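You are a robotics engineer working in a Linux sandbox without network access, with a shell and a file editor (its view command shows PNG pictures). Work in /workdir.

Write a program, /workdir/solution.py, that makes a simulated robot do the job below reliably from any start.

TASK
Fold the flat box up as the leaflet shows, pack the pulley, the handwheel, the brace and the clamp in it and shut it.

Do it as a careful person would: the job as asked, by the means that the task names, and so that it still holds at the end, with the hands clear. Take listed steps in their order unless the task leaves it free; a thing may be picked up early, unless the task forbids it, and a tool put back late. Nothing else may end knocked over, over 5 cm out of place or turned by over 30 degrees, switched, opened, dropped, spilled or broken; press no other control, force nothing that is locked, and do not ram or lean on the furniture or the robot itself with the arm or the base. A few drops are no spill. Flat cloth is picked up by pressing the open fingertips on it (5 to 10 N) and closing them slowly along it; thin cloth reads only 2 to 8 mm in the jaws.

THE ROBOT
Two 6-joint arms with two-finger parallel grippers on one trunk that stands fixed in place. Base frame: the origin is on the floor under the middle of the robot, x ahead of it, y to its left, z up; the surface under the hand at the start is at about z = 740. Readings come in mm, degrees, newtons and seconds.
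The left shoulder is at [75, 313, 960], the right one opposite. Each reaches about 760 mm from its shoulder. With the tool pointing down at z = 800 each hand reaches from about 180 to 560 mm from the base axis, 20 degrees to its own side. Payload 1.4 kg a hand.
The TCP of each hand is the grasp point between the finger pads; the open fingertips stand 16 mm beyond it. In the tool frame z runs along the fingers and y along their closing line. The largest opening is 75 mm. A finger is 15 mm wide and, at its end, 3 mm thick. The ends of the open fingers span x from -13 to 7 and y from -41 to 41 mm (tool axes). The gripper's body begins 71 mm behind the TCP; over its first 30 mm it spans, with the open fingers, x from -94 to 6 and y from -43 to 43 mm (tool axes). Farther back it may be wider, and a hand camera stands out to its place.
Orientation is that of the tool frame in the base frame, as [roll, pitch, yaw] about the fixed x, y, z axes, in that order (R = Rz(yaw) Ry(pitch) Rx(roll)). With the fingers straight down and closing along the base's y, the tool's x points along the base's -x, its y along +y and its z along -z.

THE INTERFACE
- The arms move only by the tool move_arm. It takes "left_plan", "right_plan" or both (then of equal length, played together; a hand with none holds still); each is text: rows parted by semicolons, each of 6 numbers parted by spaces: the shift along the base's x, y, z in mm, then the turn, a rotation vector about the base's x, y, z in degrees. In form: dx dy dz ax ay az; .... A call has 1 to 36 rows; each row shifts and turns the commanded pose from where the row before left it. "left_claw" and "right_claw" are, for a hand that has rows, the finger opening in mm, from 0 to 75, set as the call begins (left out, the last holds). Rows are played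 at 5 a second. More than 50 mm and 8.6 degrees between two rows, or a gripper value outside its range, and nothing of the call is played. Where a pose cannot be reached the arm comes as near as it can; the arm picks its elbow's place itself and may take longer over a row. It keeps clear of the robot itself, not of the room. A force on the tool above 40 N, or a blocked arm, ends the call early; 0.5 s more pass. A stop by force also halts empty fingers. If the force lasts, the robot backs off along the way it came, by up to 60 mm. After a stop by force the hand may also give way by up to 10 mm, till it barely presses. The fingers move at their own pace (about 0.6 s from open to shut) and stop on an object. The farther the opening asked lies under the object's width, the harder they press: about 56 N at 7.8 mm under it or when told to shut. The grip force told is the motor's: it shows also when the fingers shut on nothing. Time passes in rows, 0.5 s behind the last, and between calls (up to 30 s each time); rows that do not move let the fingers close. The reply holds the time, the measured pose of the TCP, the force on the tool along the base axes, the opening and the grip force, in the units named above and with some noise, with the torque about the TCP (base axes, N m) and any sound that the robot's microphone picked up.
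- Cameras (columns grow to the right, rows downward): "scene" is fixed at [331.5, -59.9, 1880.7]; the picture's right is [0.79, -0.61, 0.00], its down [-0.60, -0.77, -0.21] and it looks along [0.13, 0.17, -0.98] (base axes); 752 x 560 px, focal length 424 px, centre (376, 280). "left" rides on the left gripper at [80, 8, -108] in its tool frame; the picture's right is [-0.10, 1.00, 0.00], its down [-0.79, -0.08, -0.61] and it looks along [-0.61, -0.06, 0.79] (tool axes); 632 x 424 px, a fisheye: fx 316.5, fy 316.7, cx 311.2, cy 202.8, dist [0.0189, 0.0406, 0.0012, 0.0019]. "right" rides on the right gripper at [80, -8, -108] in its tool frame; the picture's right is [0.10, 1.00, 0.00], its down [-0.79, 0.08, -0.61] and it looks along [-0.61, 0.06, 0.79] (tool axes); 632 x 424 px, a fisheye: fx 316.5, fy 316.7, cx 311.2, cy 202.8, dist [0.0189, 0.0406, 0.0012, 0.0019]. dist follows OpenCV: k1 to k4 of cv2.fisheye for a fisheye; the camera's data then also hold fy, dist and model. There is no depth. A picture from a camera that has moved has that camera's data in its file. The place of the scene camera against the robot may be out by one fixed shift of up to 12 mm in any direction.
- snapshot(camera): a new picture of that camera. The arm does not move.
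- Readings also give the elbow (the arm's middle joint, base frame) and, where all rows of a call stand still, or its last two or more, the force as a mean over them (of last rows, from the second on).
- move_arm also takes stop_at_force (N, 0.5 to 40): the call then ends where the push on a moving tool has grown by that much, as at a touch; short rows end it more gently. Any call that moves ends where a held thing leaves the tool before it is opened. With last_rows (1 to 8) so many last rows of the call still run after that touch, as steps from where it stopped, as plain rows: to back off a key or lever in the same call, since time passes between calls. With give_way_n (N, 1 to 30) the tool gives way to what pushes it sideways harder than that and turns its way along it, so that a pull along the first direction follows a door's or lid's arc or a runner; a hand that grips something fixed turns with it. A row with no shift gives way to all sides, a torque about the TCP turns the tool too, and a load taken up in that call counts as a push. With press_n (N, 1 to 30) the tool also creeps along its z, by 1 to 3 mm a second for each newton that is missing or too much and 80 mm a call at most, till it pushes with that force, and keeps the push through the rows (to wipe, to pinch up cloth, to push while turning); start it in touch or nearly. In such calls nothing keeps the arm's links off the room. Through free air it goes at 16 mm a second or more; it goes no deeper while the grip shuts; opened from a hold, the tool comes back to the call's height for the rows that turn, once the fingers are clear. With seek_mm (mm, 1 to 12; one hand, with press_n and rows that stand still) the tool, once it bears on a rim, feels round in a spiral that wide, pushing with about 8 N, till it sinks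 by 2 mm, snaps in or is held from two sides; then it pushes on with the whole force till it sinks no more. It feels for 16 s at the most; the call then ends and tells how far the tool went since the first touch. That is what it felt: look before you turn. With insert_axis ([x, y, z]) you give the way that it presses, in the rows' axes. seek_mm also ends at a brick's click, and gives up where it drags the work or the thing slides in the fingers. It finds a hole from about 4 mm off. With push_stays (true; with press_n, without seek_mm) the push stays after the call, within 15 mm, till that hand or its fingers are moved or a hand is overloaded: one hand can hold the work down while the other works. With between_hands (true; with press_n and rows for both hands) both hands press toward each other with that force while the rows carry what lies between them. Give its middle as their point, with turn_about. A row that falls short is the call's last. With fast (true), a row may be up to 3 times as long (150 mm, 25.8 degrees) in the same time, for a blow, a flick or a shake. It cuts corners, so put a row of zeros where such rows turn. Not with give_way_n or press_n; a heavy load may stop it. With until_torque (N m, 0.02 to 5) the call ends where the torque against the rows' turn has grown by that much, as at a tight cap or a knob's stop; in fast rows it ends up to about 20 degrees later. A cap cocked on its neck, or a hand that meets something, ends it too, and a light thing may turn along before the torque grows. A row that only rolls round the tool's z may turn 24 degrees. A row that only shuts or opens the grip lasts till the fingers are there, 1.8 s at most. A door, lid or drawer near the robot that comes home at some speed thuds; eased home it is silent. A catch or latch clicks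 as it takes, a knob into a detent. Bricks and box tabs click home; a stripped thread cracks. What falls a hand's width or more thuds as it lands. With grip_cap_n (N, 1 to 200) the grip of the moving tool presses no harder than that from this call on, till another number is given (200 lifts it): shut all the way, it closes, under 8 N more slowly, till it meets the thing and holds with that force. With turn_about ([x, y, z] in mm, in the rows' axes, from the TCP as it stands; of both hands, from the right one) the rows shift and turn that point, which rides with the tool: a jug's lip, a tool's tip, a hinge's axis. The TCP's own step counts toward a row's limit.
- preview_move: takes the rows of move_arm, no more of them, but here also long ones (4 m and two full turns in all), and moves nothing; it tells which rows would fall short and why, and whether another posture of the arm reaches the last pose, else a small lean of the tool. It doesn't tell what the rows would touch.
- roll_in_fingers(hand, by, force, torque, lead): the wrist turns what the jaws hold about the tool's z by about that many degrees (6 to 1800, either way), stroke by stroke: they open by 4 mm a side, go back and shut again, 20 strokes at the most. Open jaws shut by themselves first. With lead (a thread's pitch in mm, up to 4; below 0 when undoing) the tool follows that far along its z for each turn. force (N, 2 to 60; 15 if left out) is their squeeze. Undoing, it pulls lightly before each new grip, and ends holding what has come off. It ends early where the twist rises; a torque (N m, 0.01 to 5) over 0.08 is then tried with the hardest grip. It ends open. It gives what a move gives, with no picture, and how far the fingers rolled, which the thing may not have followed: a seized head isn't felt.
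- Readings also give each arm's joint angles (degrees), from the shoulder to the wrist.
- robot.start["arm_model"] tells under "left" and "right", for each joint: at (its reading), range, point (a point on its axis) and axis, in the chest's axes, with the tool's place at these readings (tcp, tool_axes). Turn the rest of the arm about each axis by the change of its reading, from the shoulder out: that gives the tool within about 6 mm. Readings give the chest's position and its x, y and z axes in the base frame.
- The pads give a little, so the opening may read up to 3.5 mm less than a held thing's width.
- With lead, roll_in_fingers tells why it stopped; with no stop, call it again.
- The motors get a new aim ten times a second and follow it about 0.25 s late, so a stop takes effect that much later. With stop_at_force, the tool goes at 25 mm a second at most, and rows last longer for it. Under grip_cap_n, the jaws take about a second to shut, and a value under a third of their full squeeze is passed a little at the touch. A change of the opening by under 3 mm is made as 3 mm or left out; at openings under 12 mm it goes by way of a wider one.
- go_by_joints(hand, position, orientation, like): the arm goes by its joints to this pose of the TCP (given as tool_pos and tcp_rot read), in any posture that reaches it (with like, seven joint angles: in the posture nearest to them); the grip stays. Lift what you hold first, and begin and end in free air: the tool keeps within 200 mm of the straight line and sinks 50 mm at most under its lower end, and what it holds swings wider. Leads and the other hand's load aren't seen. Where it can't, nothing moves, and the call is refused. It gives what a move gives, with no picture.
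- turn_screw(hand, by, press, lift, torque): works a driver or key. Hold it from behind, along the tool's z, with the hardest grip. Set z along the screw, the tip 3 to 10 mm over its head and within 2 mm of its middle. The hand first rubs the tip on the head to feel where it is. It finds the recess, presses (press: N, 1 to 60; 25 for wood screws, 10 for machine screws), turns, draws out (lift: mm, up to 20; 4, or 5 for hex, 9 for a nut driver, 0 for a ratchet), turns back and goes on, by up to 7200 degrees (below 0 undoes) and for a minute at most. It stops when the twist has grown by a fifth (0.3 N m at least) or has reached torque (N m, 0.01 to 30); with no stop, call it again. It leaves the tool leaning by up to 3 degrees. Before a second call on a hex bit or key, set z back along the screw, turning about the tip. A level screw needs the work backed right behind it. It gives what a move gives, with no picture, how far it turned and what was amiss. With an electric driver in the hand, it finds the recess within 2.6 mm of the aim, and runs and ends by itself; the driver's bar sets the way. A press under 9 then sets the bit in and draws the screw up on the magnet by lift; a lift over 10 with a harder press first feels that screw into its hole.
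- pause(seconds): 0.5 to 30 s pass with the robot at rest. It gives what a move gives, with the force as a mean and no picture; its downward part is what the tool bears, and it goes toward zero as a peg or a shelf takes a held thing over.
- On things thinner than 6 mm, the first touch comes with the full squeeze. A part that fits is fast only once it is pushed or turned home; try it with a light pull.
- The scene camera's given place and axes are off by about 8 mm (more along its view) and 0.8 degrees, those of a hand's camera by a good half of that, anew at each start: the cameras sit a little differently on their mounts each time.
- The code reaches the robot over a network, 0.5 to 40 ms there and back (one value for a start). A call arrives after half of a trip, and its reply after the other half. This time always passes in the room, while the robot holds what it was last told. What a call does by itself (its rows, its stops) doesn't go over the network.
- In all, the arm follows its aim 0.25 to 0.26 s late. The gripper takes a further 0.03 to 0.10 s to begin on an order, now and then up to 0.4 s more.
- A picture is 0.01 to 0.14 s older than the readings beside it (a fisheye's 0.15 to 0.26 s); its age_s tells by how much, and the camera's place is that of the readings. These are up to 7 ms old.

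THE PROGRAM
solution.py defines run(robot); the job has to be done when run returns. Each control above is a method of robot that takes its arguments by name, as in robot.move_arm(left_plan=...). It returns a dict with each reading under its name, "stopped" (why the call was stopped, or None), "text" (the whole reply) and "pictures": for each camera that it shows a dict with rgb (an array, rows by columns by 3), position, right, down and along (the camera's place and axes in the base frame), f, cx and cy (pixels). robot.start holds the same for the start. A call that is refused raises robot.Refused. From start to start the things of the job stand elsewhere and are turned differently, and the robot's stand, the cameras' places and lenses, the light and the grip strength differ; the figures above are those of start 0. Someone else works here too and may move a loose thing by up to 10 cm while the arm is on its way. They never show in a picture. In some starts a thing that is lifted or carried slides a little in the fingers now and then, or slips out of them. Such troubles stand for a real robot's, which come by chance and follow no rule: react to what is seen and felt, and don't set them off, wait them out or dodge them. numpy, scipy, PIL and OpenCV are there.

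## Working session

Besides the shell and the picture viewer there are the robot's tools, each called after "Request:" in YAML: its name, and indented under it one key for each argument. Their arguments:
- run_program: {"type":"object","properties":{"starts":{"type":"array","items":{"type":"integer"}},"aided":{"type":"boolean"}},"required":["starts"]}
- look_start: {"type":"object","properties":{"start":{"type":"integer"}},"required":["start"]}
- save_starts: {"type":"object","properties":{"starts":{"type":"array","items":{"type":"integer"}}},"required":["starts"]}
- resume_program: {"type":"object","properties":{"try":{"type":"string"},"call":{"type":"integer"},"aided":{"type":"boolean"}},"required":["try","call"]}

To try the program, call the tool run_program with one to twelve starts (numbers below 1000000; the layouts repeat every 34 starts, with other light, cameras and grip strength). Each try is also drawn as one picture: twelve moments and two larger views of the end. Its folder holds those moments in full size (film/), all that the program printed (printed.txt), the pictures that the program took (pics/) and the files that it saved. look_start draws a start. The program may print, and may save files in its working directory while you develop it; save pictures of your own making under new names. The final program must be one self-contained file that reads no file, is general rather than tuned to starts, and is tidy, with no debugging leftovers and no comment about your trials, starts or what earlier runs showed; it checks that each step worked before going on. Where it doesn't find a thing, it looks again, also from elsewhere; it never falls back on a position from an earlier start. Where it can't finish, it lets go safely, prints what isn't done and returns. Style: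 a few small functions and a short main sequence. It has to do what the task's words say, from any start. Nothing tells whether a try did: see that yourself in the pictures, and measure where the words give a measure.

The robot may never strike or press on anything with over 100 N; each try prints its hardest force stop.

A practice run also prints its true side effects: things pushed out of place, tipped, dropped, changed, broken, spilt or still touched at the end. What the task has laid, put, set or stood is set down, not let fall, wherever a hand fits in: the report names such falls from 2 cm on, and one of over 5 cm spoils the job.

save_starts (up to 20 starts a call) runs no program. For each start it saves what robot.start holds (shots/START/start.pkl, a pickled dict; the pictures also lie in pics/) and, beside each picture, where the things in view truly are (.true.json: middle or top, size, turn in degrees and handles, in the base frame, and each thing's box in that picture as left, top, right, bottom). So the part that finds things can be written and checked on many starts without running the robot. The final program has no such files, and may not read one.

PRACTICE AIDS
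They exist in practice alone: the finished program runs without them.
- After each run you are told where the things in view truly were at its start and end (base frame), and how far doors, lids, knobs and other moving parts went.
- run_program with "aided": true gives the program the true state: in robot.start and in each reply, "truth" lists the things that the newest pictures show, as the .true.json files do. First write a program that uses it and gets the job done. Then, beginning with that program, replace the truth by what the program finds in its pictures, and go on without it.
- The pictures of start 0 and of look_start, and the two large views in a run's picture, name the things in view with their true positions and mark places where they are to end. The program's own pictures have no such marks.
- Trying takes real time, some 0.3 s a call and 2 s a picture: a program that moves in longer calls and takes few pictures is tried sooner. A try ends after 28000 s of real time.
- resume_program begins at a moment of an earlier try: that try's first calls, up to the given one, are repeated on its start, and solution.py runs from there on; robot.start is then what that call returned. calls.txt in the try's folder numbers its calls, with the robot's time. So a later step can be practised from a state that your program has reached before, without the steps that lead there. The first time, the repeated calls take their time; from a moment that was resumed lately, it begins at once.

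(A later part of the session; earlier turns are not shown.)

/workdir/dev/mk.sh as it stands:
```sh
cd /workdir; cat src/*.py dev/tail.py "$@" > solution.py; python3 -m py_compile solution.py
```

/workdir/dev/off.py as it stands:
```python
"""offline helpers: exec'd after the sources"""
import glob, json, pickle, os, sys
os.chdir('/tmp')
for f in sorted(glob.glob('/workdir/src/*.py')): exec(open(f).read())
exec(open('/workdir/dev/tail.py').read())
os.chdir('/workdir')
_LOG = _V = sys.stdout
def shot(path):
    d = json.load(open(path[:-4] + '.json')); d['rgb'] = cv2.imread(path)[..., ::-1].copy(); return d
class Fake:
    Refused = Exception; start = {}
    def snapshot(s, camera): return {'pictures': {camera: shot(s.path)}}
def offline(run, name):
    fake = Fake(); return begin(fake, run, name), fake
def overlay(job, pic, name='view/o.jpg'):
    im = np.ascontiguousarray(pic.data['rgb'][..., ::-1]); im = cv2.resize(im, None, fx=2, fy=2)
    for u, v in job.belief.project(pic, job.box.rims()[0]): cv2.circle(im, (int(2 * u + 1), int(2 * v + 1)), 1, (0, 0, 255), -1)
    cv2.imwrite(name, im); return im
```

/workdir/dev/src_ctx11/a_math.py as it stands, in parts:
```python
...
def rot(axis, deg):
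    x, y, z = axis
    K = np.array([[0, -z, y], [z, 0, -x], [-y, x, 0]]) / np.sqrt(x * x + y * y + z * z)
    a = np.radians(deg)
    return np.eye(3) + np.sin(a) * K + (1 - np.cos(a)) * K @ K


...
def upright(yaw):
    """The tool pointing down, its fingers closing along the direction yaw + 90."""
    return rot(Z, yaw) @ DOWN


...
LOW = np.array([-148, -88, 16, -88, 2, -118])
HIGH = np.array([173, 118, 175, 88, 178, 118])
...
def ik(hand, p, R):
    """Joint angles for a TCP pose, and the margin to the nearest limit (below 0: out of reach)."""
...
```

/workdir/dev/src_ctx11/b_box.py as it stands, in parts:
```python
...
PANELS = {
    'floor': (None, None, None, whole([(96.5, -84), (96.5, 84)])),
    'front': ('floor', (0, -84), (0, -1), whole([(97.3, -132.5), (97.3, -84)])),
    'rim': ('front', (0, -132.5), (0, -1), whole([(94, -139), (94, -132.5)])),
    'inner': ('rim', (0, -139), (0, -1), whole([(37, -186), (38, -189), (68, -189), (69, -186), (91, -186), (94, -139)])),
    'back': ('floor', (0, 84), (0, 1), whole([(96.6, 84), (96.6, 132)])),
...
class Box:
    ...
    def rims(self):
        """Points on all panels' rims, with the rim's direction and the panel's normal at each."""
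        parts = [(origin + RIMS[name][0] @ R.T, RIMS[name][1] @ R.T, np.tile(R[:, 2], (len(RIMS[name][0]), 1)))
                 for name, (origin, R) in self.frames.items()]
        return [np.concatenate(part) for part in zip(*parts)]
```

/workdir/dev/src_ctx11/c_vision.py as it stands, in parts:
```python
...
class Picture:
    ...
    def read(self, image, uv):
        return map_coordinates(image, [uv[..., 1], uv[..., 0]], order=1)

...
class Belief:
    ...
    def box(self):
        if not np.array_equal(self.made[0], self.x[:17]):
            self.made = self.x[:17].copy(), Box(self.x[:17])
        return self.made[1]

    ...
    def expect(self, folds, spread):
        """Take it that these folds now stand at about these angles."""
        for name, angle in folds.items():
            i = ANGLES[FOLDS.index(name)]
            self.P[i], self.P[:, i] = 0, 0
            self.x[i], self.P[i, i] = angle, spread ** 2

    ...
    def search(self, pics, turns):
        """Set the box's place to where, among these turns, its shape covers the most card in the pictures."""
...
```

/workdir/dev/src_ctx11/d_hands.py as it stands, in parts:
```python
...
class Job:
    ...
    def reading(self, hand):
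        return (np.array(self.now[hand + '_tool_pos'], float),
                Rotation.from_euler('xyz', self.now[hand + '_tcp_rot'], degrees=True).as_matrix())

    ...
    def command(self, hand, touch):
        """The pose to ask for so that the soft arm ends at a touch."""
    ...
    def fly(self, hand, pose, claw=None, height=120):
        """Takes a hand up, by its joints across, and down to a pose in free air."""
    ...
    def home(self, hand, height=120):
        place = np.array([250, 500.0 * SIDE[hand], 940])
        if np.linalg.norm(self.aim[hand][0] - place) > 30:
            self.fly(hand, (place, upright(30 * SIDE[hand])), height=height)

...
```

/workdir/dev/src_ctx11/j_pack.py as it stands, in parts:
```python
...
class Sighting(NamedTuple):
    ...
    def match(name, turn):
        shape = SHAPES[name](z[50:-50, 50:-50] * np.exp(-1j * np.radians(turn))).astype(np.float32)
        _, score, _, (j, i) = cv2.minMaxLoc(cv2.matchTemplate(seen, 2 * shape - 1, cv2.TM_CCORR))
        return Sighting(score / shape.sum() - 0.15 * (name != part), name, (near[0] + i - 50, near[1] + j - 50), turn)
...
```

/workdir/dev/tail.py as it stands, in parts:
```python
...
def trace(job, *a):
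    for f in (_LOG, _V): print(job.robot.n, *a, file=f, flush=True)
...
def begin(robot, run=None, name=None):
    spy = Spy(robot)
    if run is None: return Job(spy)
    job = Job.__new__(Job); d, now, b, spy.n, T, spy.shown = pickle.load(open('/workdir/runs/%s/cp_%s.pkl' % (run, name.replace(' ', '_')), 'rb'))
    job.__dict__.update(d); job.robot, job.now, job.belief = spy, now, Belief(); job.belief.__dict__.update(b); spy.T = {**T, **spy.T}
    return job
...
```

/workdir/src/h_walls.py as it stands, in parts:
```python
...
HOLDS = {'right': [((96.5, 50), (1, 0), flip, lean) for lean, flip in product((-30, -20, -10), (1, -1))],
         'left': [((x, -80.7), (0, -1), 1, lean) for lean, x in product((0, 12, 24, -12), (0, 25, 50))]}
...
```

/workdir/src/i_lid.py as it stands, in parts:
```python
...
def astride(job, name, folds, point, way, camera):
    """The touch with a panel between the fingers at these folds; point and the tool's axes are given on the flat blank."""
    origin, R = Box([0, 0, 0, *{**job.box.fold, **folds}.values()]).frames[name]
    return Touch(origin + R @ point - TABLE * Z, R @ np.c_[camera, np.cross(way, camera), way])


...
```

View /workdir/runs/096_start1/film.png

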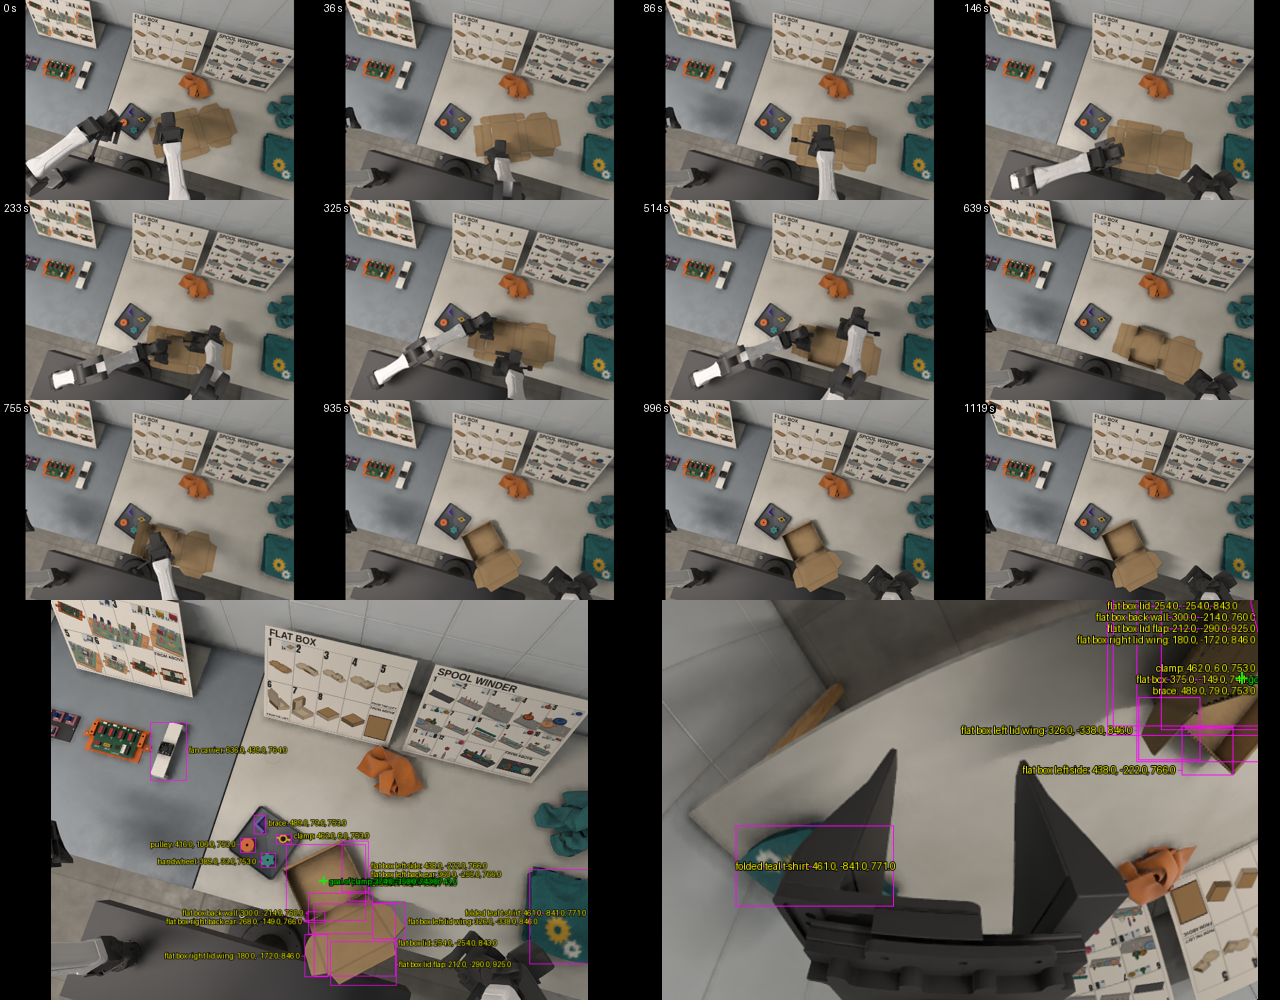

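```bash
cd /workdir; cat > dev/w4.py <<'EOF'
exec(open('/workdir/dev/off.py').read())
job,fake=offline('094_start1','survey')
job.belief.x[23:]=0
def lim(t):
    p,R=job.command('right',t); q,m=ik('right',p,R); d=np.minimum(q-LOW,HIGH-q)
    return '%d(%s)'%(m, d.argmin()+1 if abs(d.min()-m)<1e-6 else 'r')
for x,y,yaw in ((360,-80,180),(360,-150,180),(400,-150,160)):
  job.belief.x[:17]=0; job.belief.x[:3]=x,y,yaw
  print(x,y,yaw)
  for name in ('far wing','near wing'):
    end=np.sign(PANELS[name][1][0])
    for back in (42,80):
      for tilt,side in ((0,1),(15,1),(30,1),(45,1),(15,-1),(45,-1)):
        R=rot(Z,-end*tilt)
        T=[astride(job,name,{name:a,'back':back,'lid':9},[119.5*end,253,0],-R@Y,-side*end*R@X) for a in (0,30,60,93,125,155)]
        print('  ',name,back,tilt,side,*map(lim,T))
EOF
python3 dev/w4.py
```

```text
360 -80 180
   far wing 42 0 1 10(4) 12(4) 16(4) 18(6) -16(6) -51(6)
   far wing 42 15 1 -60(r) -21(4) 5(4) 25(4) -2(6) -37(6)
   far wing 42 30 1 -202(r) -122(r) -7(4) 26(4) 7(6) -23(6)
   far wing 42 45 1 -313(r) -220(r) -26(4) 24(4) 16(6) -13(6)
   far wing 42 15 -1 -36(6) -11(6) 13(4) 25(4) 36(4) 43(4)
   far wing 42 45 -1 -155(r) -81(r) -10(4) 25(4) 54(6) 38(3)
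   far wing 80 0 1 1(4) 0(4) 5(4) 12(4) 18(4) -12(6)
   far wing 80 15 1 -114(r) -120(r) -51(r) 3(4) 22(4) -7(6)
   far wing 80 30 1 -244(r) -252(r) -162(r) -9(4) 25(4) -3(6)
   far wing 80 45 1 -348(r) -357(r) -254(r) -30(4) 24(4) -2(6)
   far wing 80 15 -1 -46(6) -50(6) -22(6) 7(4) 20(4) 30(4)
   far wing 80 45 -1 -210(r) -216(r) -140(r) -21(4) 23(4) 52(5)
   near wing 42 0 1 -21(6) -61(6) -20(6) 18(6) 27(4) 28(4)
   near wing 42 15 1 -20(6) -44(6) 1(6) 29(4) 23(4) 17(4)
   near wing 42 30 1 -19(6) -18(6) 22(6) 30(4) 17(4) 7(4)
   near wing 42 45 1 -14(6) 3(3) 23(3) 27(4) 11(4) -3(4)
   near wing 42 15 -1 32(3) 32(3) 35(3) 30(4) 17(6) -6(6)
   near wing 42 45 -1 8(3) 12(3) 25(3) 20(6) 1(6) -13(6)
   near wing 80 0 1 -20(6) 15(6) 25(4) 25(4) 24(4) 24(4)
   near wing 80 15 1 -9(6) 27(6) 22(4) 15(4) 10(4) 9(4)
   near wing 80 30 1 2(6) 30(4) 18(4) 5(4) -3(4) -5(4)
   near wing 80 45 1 14(6) 30(4) 11(4) -5(4) -17(4) -20(4)
   near wing 80 15 -1 35(4) 29(4) 19(6) -12(6) -40(6) -57(6)
   near wing 80 45 -1 25(3) 25(6) -8(6) -32(6) -49(6) -59(6)
360 -150 180
   far wing 42 0 1 -4(4) 0(4) 5(4) 5(6) -29(6) -58(6)
   far wing 42 15 1 -118(r) -43(r) 0(4) 15(6) -16(6) -52(6)
   far wing 42 30 1 -245(r) -142(r) -9(4) 24(6) -5(6) -39(6)
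   far wing 42 45 1 -342(r) -223(r) -26(4) 27(4) 3(6) -27(6)
   far wing 42 15 -1 -27(6) -5(4) 5(4) 18(4) 28(4) 33(4)
   far wing 42 45 -1 -201(r) -108(r) -11(4) 26(4) 57(4) 43(3)
   far wing 80 0 1 5(4) 6(4) 10(4) 16(4) 10(6) -23(6)
   far wing 80 15 1 -82(r) -64(r) -10(4) 11(4) 16(6) -18(6)
   far wing 80 30 1 -213(r) -190(r) -71(r) 4(4) 23(6) -15(6)
   far wing 80 45 1 -318(r) -291(r) -155(r) -4(4) 29(6) -15(6)
   far wing 80 15 -1 -55(6) -41(6) -13(6) 13(4) 25(4) 33(4)
   far wing 80 45 -1 -177(r) -157(r) -55(r) -4(4) 36(4) 50(3)
   near wing 42 0 1 -5(6) -42(6) -42(6) -2(6) 17(4) 18(4)
   near wing 42 15 1 0(6) -48(6) -26(6) 13(6) 16(4) 10(4)
   near wing 42 30 1 5(6) -57(6) -7(6) 27(4) 14(4) 2(4)
   near wing 42 45 1 11(3) -48(6) 13(6) 28(4) 11(4) -5(4)
   near wing 42 15 -1 28(4) 31(4) 30(4) 25(4) 18(4) 5(6)
   near wing 42 45 -1 23(3) 18(3) 27(3) 28(4) 10(4) -5(4)
   near wing 80 0 1 -41(6) -1(6) 23(4) 25(4) 25(4) 25(4)
   near wing 80 15 1 -32(6) 13(6) 24(4) 19(4) 14(4) 11(4)
   near wing 80 30 1 -19(6) 28(3) 23(4) 12(4) 3(4) -1(4)
   near wing 80 45 1 0(6) 24(3) 19(4) 3(4) -8(4) -14(4)
   near wing 80 15 -1 34(4) 30(4) 24(4) 2(6) -26(6) -52(6)
   near wing 80 45 -1 19(3) 31(3) 3(6) -23(6) -42(6) -56(6)
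400 -150 160
   far wing 42 0 1 22(4) 23(4) 26(4) 25(6) -9(6) -44(6)
   far wing 42 15 1 -7(4) 0(4) 14(4) 31(4) 4(6) -28(6)
   far wing 42 30 1 -94(r) -29(r) 2(4) 29(4) 15(6) -15(6)
   far wing 42 45 1 -211(r) -135(r) -12(4) 25(4) 24(6) -4(6)
   far wing 42 15 -1 -40(6) -16(6) 8(6) 32(4) 43(4) 50(4)
   far wing 42 45 -1 -49(4) -33(4) -3(4) 21(6) 47(6) 31(3)
   far wing 80 0 1 7(4) 5(4) 8(4) 14(4) 19(4) -4(6)
   far wing 80 15 1 -55(r) -78(r) -25(r) 2(4) 20(4) 1(6)
   far wing 80 30 1 -181(r) -211(r) -142(r) -12(4) 20(4) 6(6)
   far wing 80 45 1 -282(r) -315(r) -238(r) -33(4) 16(4) 8(6)
   far wing 80 15 -1 -40(6) -56(6) -28(6) 2(6) 19(4) 29(4)
   far wing 80 45 -1 -149(r) -174(r) -116(r) -24(4) 15(4) 48(5)
   near wing 42 0 1 -28(6) -48(6) -5(6) 31(6) 33(4) 34(4)
   near wing 42 15 1 -27(6) -21(6) 20(6) 33(4) 28(4) 23(4)
   near wing 42 30 1 -17(6) 8(3) 23(3) 31(4) 21(4) 12(4)
   near wing 42 45 1 -6(3) 6(3) 25(3) 27(4) 13(4) 2(4)
   near wing 42 15 -1 22(3) 23(3) 27(3) 32(3) 9(6) -13(6)
   near wing 42 45 -1 2(3) 9(3) 23(3) 8(6) -6(6) -18(6)
   near wing 80 0 1 -5(6) 24(4) 25(4) 25(4) 24(4) 24(4)
   near wing 80 15 1 7(6) 26(4) 20(4) 13(4) 10(4) 10(4)
   near wing 80 30 1 20(6) 25(4) 13(4) 2(4) -4(4) -3(4)
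   near wing 80 45 1 24(3) 22(4) 5(4) -10(4) -18(4) -17(4)
   near wing 80 15 -1 33(4) 26(4) 7(6) -23(6) -51(6) -47(6)
   near wing 80 45 -1 31(3) 9(6) -18(6) -39(6) -55(6) -54(6)
```

```bash
cd /workdir; cat > dev/w5.py <<'EOF'
exec(open('/workdir/dev/off.py').read())
job,fake=offline('094_start1','survey')
job.belief.x[23:]=0
def mg(t):
    R=job.box.R@t.R; return ik('right',job.box(*t.point)-16*R[:,2],R)[1]
class Got(Exception): pass
def trace_choice(job,hand,best): raise Got(best)
def margin(f,*a):
    try: f(job,*a)
    except Got as g: return g.args[0]
HOLDS['left']=[((x, -80.7), (0, -1), 1, lean) for lean, x in product((0, -12, -24,-34), (0, 25, 50))]
for yaw,x in ((135,440),(145,420),(155,395),(165,370),(165,400),(180,360)):
 for y in (-80,-150,-190):
  job.belief.x[:17]=0; job.belief.x[:3]=x,y,yaw; job.belief.expect({'back':42,'lid':9},1)
  out=[]
  for name in ('far wing','near wing'):
    end=np.sign(PANELS[name][1][0]); res=[]
    for (tilt,side),more in product(((0,1),(10,1),(20,1),(30,1),(45,1),(40,-1)),(0,20,40)):
        R=rot(Z,-end*tilt)
        T=[astride(job,name,{name:a,'back':42+more*min(a/93,1)},[119.5*end,253+b,0],-R@Y,-side*end*R@X) for a,b in ((0,52),(0,0),(30,0),(60,0),(93,0),(125,0),(155,0))]
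        res.append((round(min(map(mg,T))),tilt,side,more,round(job.box(*T[0].point)[0])))
    out.append(sorted(res)[::-1][:2])
  m,o=margin(hold_wall,'left',np.array([360,y,180]))
  print(yaw,x,y,'lid x',round(job.box.rims()[0][:,0].min()),'far',out[0],'near',out[1],'left',round(m),o[0][0],o[3])
EOF
python3 dev/w5.py
```

```text
135 440 -80 lid x 202 far [(28, 10, 1, 20, 363), (24, 0, 1, 20, 363)] near [(25, 45, 1, 0, 194), (25, 30, 1, 0, 194)] left 12 25 -12
135 440 -150 lid x 202 far [(17, 10, 1, 20, 363), (11, 0, 1, 40, 363)] near [(19, 45, 1, 0, 194), (11, 30, 1, 20, 194)] left 24 25 -24
135 440 -190 lid x 202 far [(12, 0, 1, 40, 363), (9, 10, 1, 20, 363)] near [(13, 45, 1, 0, 194), (5, 30, 1, 20, 194)] left 22 50 -24
145 420 -80 lid x 195 far [(18, 10, 1, 20, 387), (11, 0, 1, 20, 387)] near [(18, 45, 1, 0, 191), (10, 30, 1, 20, 191)] left 13 50 0
145 420 -150 lid x 195 far [(12, 0, 1, 40, 387), (4, 10, 1, 20, 387)] near [(7, 45, 1, 0, 191), (2, 30, 1, 20, 191)] left 24 50 -12
145 420 -190 lid x 195 far [(6, 0, 1, 40, 387), (3, 10, 1, 40, 387)] near [(1, 45, 1, 0, 191), (-2, 45, 1, 20, 191)] left 26 25 -24
155 395 -80 lid x 189 far [(10, 0, 1, 40, 407), (5, 10, 1, 20, 407)] near [(7, 45, 1, 0, 190), (2, 20, 1, 20, 190)] left 17 25 0
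155 395 -150 lid x 189 far [(2, 0, 1, 40, 407), (0, 10, 1, 40, 407)] near [(-1, 45, 1, 0, 190), (-2, 45, 1, 20, 190)] left 8 0 -12
155 395 -190 lid x 189 far [(-4, 0, 1, 40, 407), (-9, 10, 1, 40, 407)] near [(3, 30, 1, 20, 190), (3, 30, 1, 0, 190)] left 24 50 -12
165 370 -80 lid x 190 far [(4, 0, 1, 40, 426), (2, 10, 1, 40, 426)] near [(-2, 45, 1, 0, 195), (-3, 45, 1, 20, 195)] left 21 0 0
165 370 -150 lid x 190 far [(-7, 0, 1, 40, 426), (-13, 10, 1, 40, 426)] near [(5, 30, 1, 20, 195), (1, 20, 1, 40, 195)] left 12 25 0
165 370 -190 lid x 190 far [(-14, 0, 1, 40, 426), (-30, 10, 1, 40, 426)] near [(-1, 30, 1, 40, 195), (-4, 45, 1, 20, 195)] left 8 0 -12
165 400 -80 lid x 220 far [(2, 0, 1, 40, 456), (-6, 10, 1, 40, 456)] near [(-8, 45, 1, 20, 225), (-8, 45, 1, 0, 225)] left 13 0 0
165 400 -150 lid x 220 far [(-8, 0, 1, 40, 456), (-26, 10, 1, 40, 456)] near [(-6, 45, 1, 0, 225), (-8, 45, 1, 20, 225)] left 12 50 0
165 400 -190 lid x 220 far [(-14, 0, 1, 40, 456), (-29, 10, 1, 40, 456)] near [(-6, 45, 1, 0, 225), (-6, 30, 1, 40, 225)] left 9 25 -12
180 360 -80 lid x 215 far [(-11, 0, 1, 40, 480), (-27, 10, 1, 40, 480)] near [(-12, 40, -1, 0, 240), (-15, 45, 1, 20, 240)] left 28 0 0
180 360 -150 lid x 215 far [(-23, 0, 1, 40, 480), (-42, 0, 1, 20, 480)] near [(-3, 40, -1, 0, 240), (-15, 45, 1, 40, 240)] left 16 0 0
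180 360 -190 lid x 215 far [(-32, 0, 1, 40, 480), (-49, 0, 1, 20, 480)] near [(-5, 40, -1, 0, 240), (-24, 40, -1, 20, 240)] left 11 25 0
```

```bash
cd /workdir; cat > dev/f8.py <<'EOF'
def run(robot):
    job = begin(robot)
    job.home('left')
    for y, z in ((-130, 800), (-130, 840), (-130, 870), (-130, 900), (-130, 930), (-40, 840), (-40, 900)):
        job.fly('right', (np.array([300, y, z * 1.0]), upright(90)), 0)
        r = robot.preview_move(right_plan='; '.join(['-7 0 0 0 0 0'] * 36))
        trace(job, y, z, job.reading('right')[0], r['text'][:330].replace('\n', ' '))
    for y, x in ((-100, 100), (-100, 130), (-40, 60)):
        job.fly('right', (np.array([300, y, 1020.0]), upright(90)), 0)
        job.fly('right', (np.array([x, y, 1020.0]), upright(90)), 0)
        r = robot.preview_move(right_plan='; '.join(['0 0 -5 0 0 0'] * 36))
        trace(job, 'down', x, y, job.reading('right')[0], r['text'][:330].replace('\n', ' '))
EOF
sh dev/mk.sh dev/f8.py
```

```text
(no output)
```

Request:
run_program:
  starts: [2]
  aided: true

```text
start 2: the program ran to its end; ended at 32 s after 25 calls; force stops 0; side effects: none; picture: runs/097_start2/film.png
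truly, at the start (base frame, mm): flat box middle [381.0, -256.0, 741.0], turned -140.0 degrees; pulley middle [374.0, 225.0, 753.0], turned 180.0 degrees; flat box inside top [382.0, -257.0, 743.0], turned -140.0 degrees; handwheel middle [296.0, 225.0, 753.0], turned -170.0 degrees; brace middle [374.0, 147.0, 753.0], turned 172.0 degrees; clamp middle [296.0, 147.0, 753.0], turned -155.0 degrees; flat box wall top middle [293.0, -152.0, 741.0], turned to -0.0 degrees (shut 90.0, open 0.0); flat box inner wall middle [276.0, -131.0, 741.0], turned to -0.0 degrees (shut 90.0, open 0.0); flat box front wall middle [311.0, -173.0, 741.0], turned to -0.0 degrees (shut 90.0, open 0.0); order tray middle [335.0, 186.0, 745.0], turned 180.0 degrees; flat box left front ear middle [402.0, -94.0, 741.0], turned to -0.0 degrees (shut 90.0, open 0.0); flat box right front ear middle [218.0, -249.0, 741.0], turned to -0.0 degrees (shut 90.0, open 0.0); flat box left side middle [473.0, -178.0, 741.0], turned to 0.0 degrees (shut 90.0, open 0.0); flat box right side middle [288.0, -333.0, 741.0], turned to 0.0 degrees (shut 90.0, open 0.0); flat box back wall middle [450.0, -339.0, 741.0], turned to -0.0 degrees (shut 90.0, open 0.0); flat box left back ear middle [542.0, -261.0, 741.0], turned to 0.0 degrees (shut 90.0, open 0.0)
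truly, at the end (base frame, mm): flat box middle [381.0, -256.0, 741.0], turned -140.0 degrees; pulley middle [374.0, 225.0, 753.0], turned 180.0 degrees; flat box inside top [382.0, -257.0, 743.0], turned -140.0 degrees; handwheel middle [296.0, 225.0, 753.0], turned -170.0 degrees; brace middle [374.0, 147.0, 753.0], turned 172.0 degrees; clamp middle [296.0, 147.0, 753.0], turned -155.0 degrees; fan carrier middle [536.0, 489.0, 764.0], turned 0.0 degrees; flat box inner wall middle [276.0, -131.0, 741.0], turned to -0.0 degrees (shut 90.0, open 0.0); flat box wall top middle [293.0, -152.0, 741.0], turned to -0.0 degrees (shut 90.0, open 0.0); flat box right front ear middle [218.0, -249.0, 741.0], turned to -0.0 degrees (shut 90.0, open 0.0); order tray middle [335.0, 186.0, 745.0], turned 180.0 degrees; flat box front wall middle [311.0, -173.0, 741.0], turned to -0.0 degrees (shut 90.0, open 0.0); flat box left front ear middle [402.0, -94.0, 741.0], turned to -0.0 degrees (shut 90.0, open 0.0)
truly, parts that move: flat box wall top turns from 90 (shut) to 0 (open) degrees: -0 at the start, -0 to -0 on the way, -0 at the end; flat box inner wall turns from 90 (shut) to 0 (open) degrees: -0 at the start, -0 to -0 on the way, -0 at the end; flat box front wall turns from 90 (shut) to 0 (open) degrees: -0 at the start, -0 to -0 on the way, -0 at the end; flat box left front ear turns from 90 (shut) to 0 (open) degrees: -0 at the start, -0 to -0 on the way, -0 at the end; flat box right front ear turns from 90 (shut) to 0 (open) degrees: -0 at the start, -0 to -0 on the way, -0 at the end; flat box left side turns from 90 (shut) to 0 (open) degrees: 0 at the start, 0 to 0 on the way, 0 at the end; flat box right side turns from 90 (shut) to 0 (open) degrees: 0 at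 the start, 0 to 0 on the way, 0 at the end; flat box back wall turns from 90 (shut) to 0 (open) degrees: -0 at the start, -0 to -0 on the way, -0 at the end
```

```bash
cd /workdir; cat runs/097_start2/log.txt | cut -c1-330
```

```text
2 -130 800 [ 301.4 -130.4  799.9] right hand would fall short: row 17, 18, 19, 20, 21, 22, 23, 24, 25, 26, 27, 28, 29, 30, 31, 32, 33, 34, 35, 36 (row 17: the arm would meet the robot's body; short by 7.0 mm and 0.0 degrees; no clear posture reaches the last pose from here)
3 -130 840 [ 300.2 -130.8  839.9] right hand would fall short: row 19, 20, 21, 22, 23, 24, 25, 26, 27, 28, 29, 30, 31, 32, 33, 34, 35, 36 (row 19: the arm would meet the robot's body; short by 7.0 mm and 0.0 degrees; no clear posture reaches the last pose from here)
4 -130 870 [ 300.6 -130.6  869. ] right hand would fall short: row 20, 21, 22, 23, 24, 25, 26, 27, 28, 29, 30, 31, 32, 33, 34, 35, 36 (row 20: the arm would meet the robot's body; short by 7.0 mm and 0.0 degrees; no clear posture reaches the last pose from here)
5 -130 900 [ 299.9 -130.3  899.3] every row is in reach
6 -130 930 [ 300.5 -131.6  929. ] every row is in reach
7 -40 840 [299.6 -40.1 841.3] right hand would fall short: row 19, 20, 21, 22, 23, 24, 25, 26, 27, 28, 29, 30, 31, 32, 33, 34, 35, 36 (row 19: the arm would meet the robot's body; short by 7.0 mm and 0.0 degrees; no clear posture reaches the last pose from here)
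8 -40 900 [300.4 -40.1 898.8] every row is in reach
10 down 100 -100 [ 100.5 -100.7 1021.3] right hand would fall short: row 30, 31, 32, 33, 34, 35, 36 (row 30: the arm would meet the robot's body; short by 4.0 mm and 0.0 degrees; no clear posture reaches the last pose from here)
12 down 130 -100 [ 131.  -100.3 1020.2] right hand would fall short: row 30, 31, 32, 33, 34, 35, 36 (row 30: the arm would meet the robot's body; short by 5.0 mm and 0.0 degrees; no clear posture reaches the last pose from here)
13 run STOP  ['right hand out of reach, approached as far as the arm can: row 8 (row 8: joint 4 at its end (1 is at the shoul']
14 run STOP  ['right hand out of reach, approached as far as the arm can: row 3 (row 3: joint 4 at its end (1 is at the shoul']
15 down 60 -40 [  59.6  -41.7 1019.5] right hand would fall short: row 30, 31, 32, 33, 34, 35, 36 (row 30: the arm would meet the robot's body; short by 5.0 mm and 0.0 degrees; no clear posture reaches the last pose from here)
```

```bash
cd /workdir; ls runs/095_start0; python3 -c "
import cv2
a=cv2.imread('runs/095_start0/g0.png'); print(a.shape); cv2.imwrite('view/a.jpg', cv2.resize(a[:900,400:1600],None,fx=0.7,fy=0.7))"
```

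```text
calls.txt
film
film.png
g0.png
g90.png
log.txt
moves.txt
pics
printed.txt
solution.py
(1272, 1896, 3)
```

View /workdir/view/a.jpg

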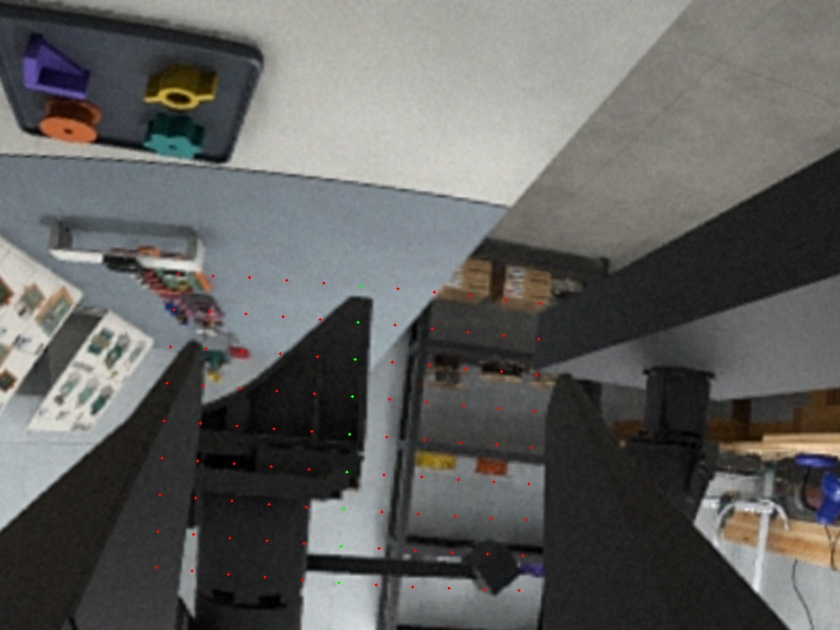

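```bash
cd /workdir; sed -n 84,175p runs/096_start2/moves.txt | cut -c1-150
```

```text
72 far side 81 truly 80.9
72 == fold side far side t=171 [ 369.4 -223.2 -178.4] {'far side': 81}
72 choose fold_side r [12, 20, -18, 1] 11
73 fold_side r [124 265 184] F [0 1 0] w 0.0 g 39   
73 choose pin l [0, 0] 56
74 pin l [-37 -74  59] F [-3  0 -1] w 75.0 g 0   
75 look left 0.98/0.5 [ 365.1 -225.5  181. ] err [-4.3 -2.3 -0.6] 
76 pin l [-34 -70  -5] F [ -3   3 -26] w 75.0 g 0   
77 fold_side r [116  47  30] F [ 0  0 -1] w 75.0 g 0   
78 look right 0.98/0.5 [ 365.  -225.6  180.9] err [-4.8 -0.8 -0.5] 
79 feel r [120  47   9] F [ 0 -1 -3] w 75.0 g 0   
80 feel r [121  47   8] F [ -1   0 -27] w 74.8 g 0   
80 level 3.7
81 fold_side r [118  46  22] F [0 0 2] w 75.0 g 0   
82 bite r [117  46   2] F [  4  -1 -34] w 74.5 g 0   
83 bite r [116  46   4] F [ -1   0 -25] w 65.0 g 2 stopped in row 3 (right hand): the force on the tool passed its limit   
83 MISHAP fold side near side the right hand has met something  [ 369.2 -225.  -178.7]
84 withdraw r [123  60  68] F [ 1 -1  1] w 75.0 g 0   
85 withdraw l [ -34 -101   51] F [ 0 -2  1] w 75.0 g 0   
86 withdraw l [ 111 -740  173] F [-1  0 -1] w 75.0 g 0   
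87 withdraw r [129 267 181] F [-1  1 -1] w 75.0 g 0   
88 slide [ 363.7 -224.   181.6] [ 378. -220.  180.]
89 press_and_carry r [ 1 34 37] F [ 0  0 -1] w 66.0 g 0   
90 look right 0.96/0.5 [ 363.7 -223.8  181.6] err [-4.1 -2.6 -0.4] 
91 feel r [-1 33  5] F [ 1  0 -1] w 66.0 g 0   
92 feel r [ 0 34  3] F [-1  1 -7] w 66.0 g 0   
93 feel r [ 0 35  3] F [ -2   1 -15] w 65.8 g 0   
94 press_and_carry r [ 0 35  3] F [ -3   0 -12] w 66.0 g 0   
95 press_and_carry r [-18  30   3] F [ -6  -3 -12] w 66.0 g 0   
96 press_and_carry r [-15  31  62] F [ 1 -1  3] w 66.0 g 0   
97 press_and_carry r [  1 -50 129] F [ 3  0 -1] w 66.0 g 0   
98 look right 0.99/0.5 [ 378.7 -217.4  181.7] err [-3.5  0.6 -0.5] 
98 slide [ 378.7 -217.4  181.7] [ 378. -220.  180.]
98 choose fold_side r [12, 20, -18, 1] 14
99 fold_side r [141 273 184] F [ 2 -2  0] w 66.0 g 0   
99 choose pin l [0, 0] 55
100 pin l [-38 -76  58] F [ 1 -1  0] w 75.0 g 0   
101 look left 0.98/0.5 [ 379.3 -218.9  181.6] err [-2.9 -0.9 -0.6] 
102 pin l [-34 -69  -4] F [ -1   0 -26] w 75.0 g 0   
103 fold_side r [118  45  28] F [-1  0 -2] w 75.0 g 0   
104 look right 0.97/0.5 [ 379.  -219.   181.6] err [-3.8  0.  -0.3] 
105 feel r [123  48   9] F [-2  1 -6] w 75.0 g 0   
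106 feel r [122  47   8] F [  0  -2 -22] w 74.8 g 0   
106 level 3.8
107 fold_side r [121  46  23] F [3 0 1] w 75.0 g 0   
108 bite r [120  47   2] F [  3  -2 -25] w 74.5 g 0   
109 bite r [121  46   1] F [ -3   0 -32] w 67.0 g 6   
110 bite r [114  48   6] F [ -8   0 -22] w 60.8 g 0   
111 bite r [108  48   8] F [ -6   0 -17] w 49.8 g 0   
112 bite r [103  47   9] F [ -4   0 -25] w 42.0 g 0   
113 bite r [98 48 10] F [ -6   0 -20] w 34.2 g 0   
114 let_go r [129  45  22] F [ 2 -2  1] w 74.2 g 0   
115 unpin l [-37 -87  83] F [ 3 -4  0] w 75.0 g 0   
116 unpin l [ 111 -725  186] F [1 2 0] w 75.0 g 0   
117 measure_fold r [-16 -46 130] F [-3 -1  0] w 0.0 g 35   
118 look right 0.99/0.5 [ 379.8 -219.9  181.5] err [-2.8  0.1 -0.3] 
119 measure_fold r [ 88 -45 132] F [2 1 0] w 75.0 g 0   
120 look right 1.00/0.5 [ 378.9 -219.9  181.4] err [-3.7  0.1 -0.3] 
120 near side 1 truly 0.3
121 fold_side r [142 267 183] F [ 0 -1 -1] w 75.0 g 0   
121 choose pin l [0, 0] 55
122 pin l [-36 -72  58] F [ 2 -2  0] w 75.0 g 0   
123 look left 0.96/0.5 [ 379.2 -220.7  181.2] err [-3.4 -0.7 -0.5] 
124 pin l [-34 -69  -5] F [ -1   1 -26] w 75.0 g 0   
125 fold_side r [116  48  36] F [ 0  0 -1] w 75.0 g 0   
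126 look right 0.97/0.5 [ 379.5 -220.9  181.2] err [-4.1  0.3 -0.4] 
127 feel r [118  47  13] F [ 0  0 -2] w 75.0 g 0   
128 feel r [118  46  10] F [-3 -2 -3] w 75.0 g 0   
129 feel r [117  46   8] F [ -1  -2 -19] w 74.8 g 0   
129 level 3.9
130 fold_side r [116  45  23] F [1 0 2] w 75.0 g 0   
131 bite r [116  46   2] F [  5   0 -27] w 74.5 g 0   
132 bite r [117  47   1] F [ -4   0 -30] w 63.8 g 7   
133 bite r [112  47   6] F [ -8   0 -26] w 62.2 g 14   {'near side': 8}
134 bite r [111  47  10] F [ -8   2 -18] w 61.5 g 11   {'near side': 16}
135 bite r [110  47  12] F [ -6   1 -21] w 60.8 g 12   {'near side': 22}
136 bite r [110  47  15] F [ -4   1 -18] w 56.5 g 9   {'near side': 29}
137 let_go r [124  45  23] F [ 2 -1  3] w 75.0 g 0   {'near side': 9}
138 bite r [117  46   2] F [  5   0 -27] w 74.5 g 0   
139 bite r [117  46   1] F [ -4   0 -31] w 63.5 g 7   
140 bite r [112  47   6] F [ -8   0 -27] w 61.0 g 11   {'near side': 16}
141 bite r [111  47  10] F [ -6   2 -18] w 59.8 g 11   {'near side': 24}
142 bite r [110  47  12] F [ -7   0 -23] w 58.8 g 13   {'near side': 30}
143 bite r [108  47  14] F [ -7   1 -20] w 57.0 g 9   {'near side': 38}
144 let_go r [125  45  21] F [ 3 -1  3] w 75.0 g 0   {'near side': 14}
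145 push_over r [113  45  11] F [-3  0 -2] w 60.0 g 0   
146 push_over r [108  46  12] F [-4  0  0] w 60.5 g 3   
147 push_over r [98 47 31] F [-7 -1  3] w 60.5 g 4   {'near side': 39}
147 push 40 8 felt 52 g 3.6  [ 385.2 -222.  -178.1]
148 push_over r [65 47 44] F [-7  0  0] w 60.2 g 2   {'near side': 87}
148 push 80 6.8 felt 88 g 2.2  [ 385.8 -222.2 -177.9]
149 push_over r [46 47 36] F [-8 -1 -1] w 60.2 g 3   {'near side': 120}
```

```bash
cd /workdir; cat > dev/bites.py <<'EOF'
import sys,glob,re
for pat in sys.argv[1:]:
  for d in sorted(glob.glob('/workdir/runs/%s*'%pat)):
    out=[];cur=[]
    for l in open(d+'/moves.txt'):
        m=re.match(r'\d+ (\w+) r \[\s*(-?\d+)\s+(-?\d+)\s+(-?\d+)\] F \[\s*(-?\d+)\s+(-?\d+)\s+(-?\d+)\] w ([\d.]+) g (\d+)(.*)',l)
        if ' level ' in l: out.append('\n   L'+l.split()[-1])
        if m and m[1] in('bite','let_go') and int(m[3])<100:
            if m[1]=='bite': cur.append('%s/%s/%s'%(m[7],round(float(m[8])),m[9])+('STOP' if 'stopped' in m[10] else ''))
            else:
                a=re.search(r"side': (\d+)",m[10]); out.append(('N' if int(m[2])>0 else 'F')+'['+' '.join(cur)+']'+(a[1] if a else '-')); cur=[]
        if 'side' in l and 'truly' in l: out.append('=> '+' '.join(l.split()[3:]))
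    print(d.split('/')[-1],*[o for o in out])
EOF
python3 dev/bites.py 094 096 | grep -v "^   L[-0-9.]* *$"
```

```text
094_start1 
   L2.1 F[-19/74/0 -22/64/7 -23/63/13 -23/62/10 -22/62/13 -22/60/11]9 F[-20/74/0 -19/63/11 -20/62/13 -22/61/10 -23/60/12 -25/59/11]15 => 81 truly 80.9 
   L3.2 N[-26/74/0 -25/67/7 -21/61/5 -22/60/12 -18/60/10 -23/59/12]7 N[-26/74/0 -27/62/9 -19/56/12 -23/56/10 -22/55/14 -23/55/10]10 => 81 truly 81.2 
094_start2 
   L1.1 F[-21/74/0 -17/58/8 -20/58/11 -20/57/14 -22/56/11 -19/55/10]7 F[-22/74/0 -18/58/7 -20/58/10 -22/56/11 -22/56/9 -19/54/10]12 => 81 truly 80.3 
   L3.3 N[-26/74/0 -24/66/12 -13/60/5 -22/60/12 -29/59/10 -20/58/11]7 N[-28/74/0 -26/62/9 -21/58/12 -21/58/10 -21/56/12 -19/55/10]12 => 82 truly 81.5 
094_start3 
   L1.1 F[-23/74/0 -20/59/8 -21/58/10 -21/58/9 -22/56/9 -23/46/0]- F[-25/74/0 -20/60/8 -22/59/10 -25/58/12 -21/56/10 -16/48/8]10 => 81 truly 80.2 
   L3.2 N[-30/74/0 -27/58/6 -28/56/14 -19/56/12 -22/56/10 -21/54/10]7 N[-28/75/0 -30/59/7 -24/55/14 -27/55/11 -20/53/10 -13/46/7]11 => 81 truly 80.3 
094_start4 
   L0.2 F[-22/74/0 -22/66/10 -22/65/13 -23/65/11 -24/58/0 -24/50/0]- F[-24/74/0 -23/63/7 -24/62/12 -25/62/10 -22/61/11 -23/59/9]10 => 81 truly 80.2 
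   L4.5 N[-25/74/0 -27/60/6 -22/57/14 -20/56/12 -21/56/11 -19/55/10]7 N[-27/74/0 -25/58/7 -21/56/13 -20/56/10 -17/55/10 -22/53/10]12 => 82 truly 81.5 
096_start1 
   L2.4 F[-19/74/0 -18/61/12 -20/60/11 -19/60/14 -20/59/12 -21/58/12]9 F[-20/74/0 -20/62/8 -20/61/12 -21/60/13 -22/59/9 -22/57/11]14 => 83 truly 82.7 
   L3.8 N[-25/74/0 -27/64/11 -15/60/11 -24/60/14 -23/59/12 -22/58/12]8 N[-24/74/0 -27/64/7 -21/59/11 -29/59/14 -20/58/10 -20/57/10]13 => 81 truly 80.8
096_start2 
   L1.2 F[-22/74/0 -20/59/10 -22/58/14 -21/58/11 -24/58/10 -22/56/10]6 F[-21/74/0 -18/59/12 -22/58/11 -21/58/13 -24/57/10 -24/56/9]11 => 81 truly 80.9 
   L3.8 N[-34/74/0 -25/65/2STOP -25/74/0 -32/67/6 -22/61/0 -17/50/0 -25/42/0 -20/34/0]- => 1 truly 0.3 
   L3.9 N[-27/74/0 -30/64/7 -26/62/14 -18/62/11 -21/61/12 -18/56/9]9 N[-27/74/0 -31/64/7 -27/61/11 -18/60/11 -23/59/13 -20/57/9]14 => 81 truly 80.7
096_start4
```

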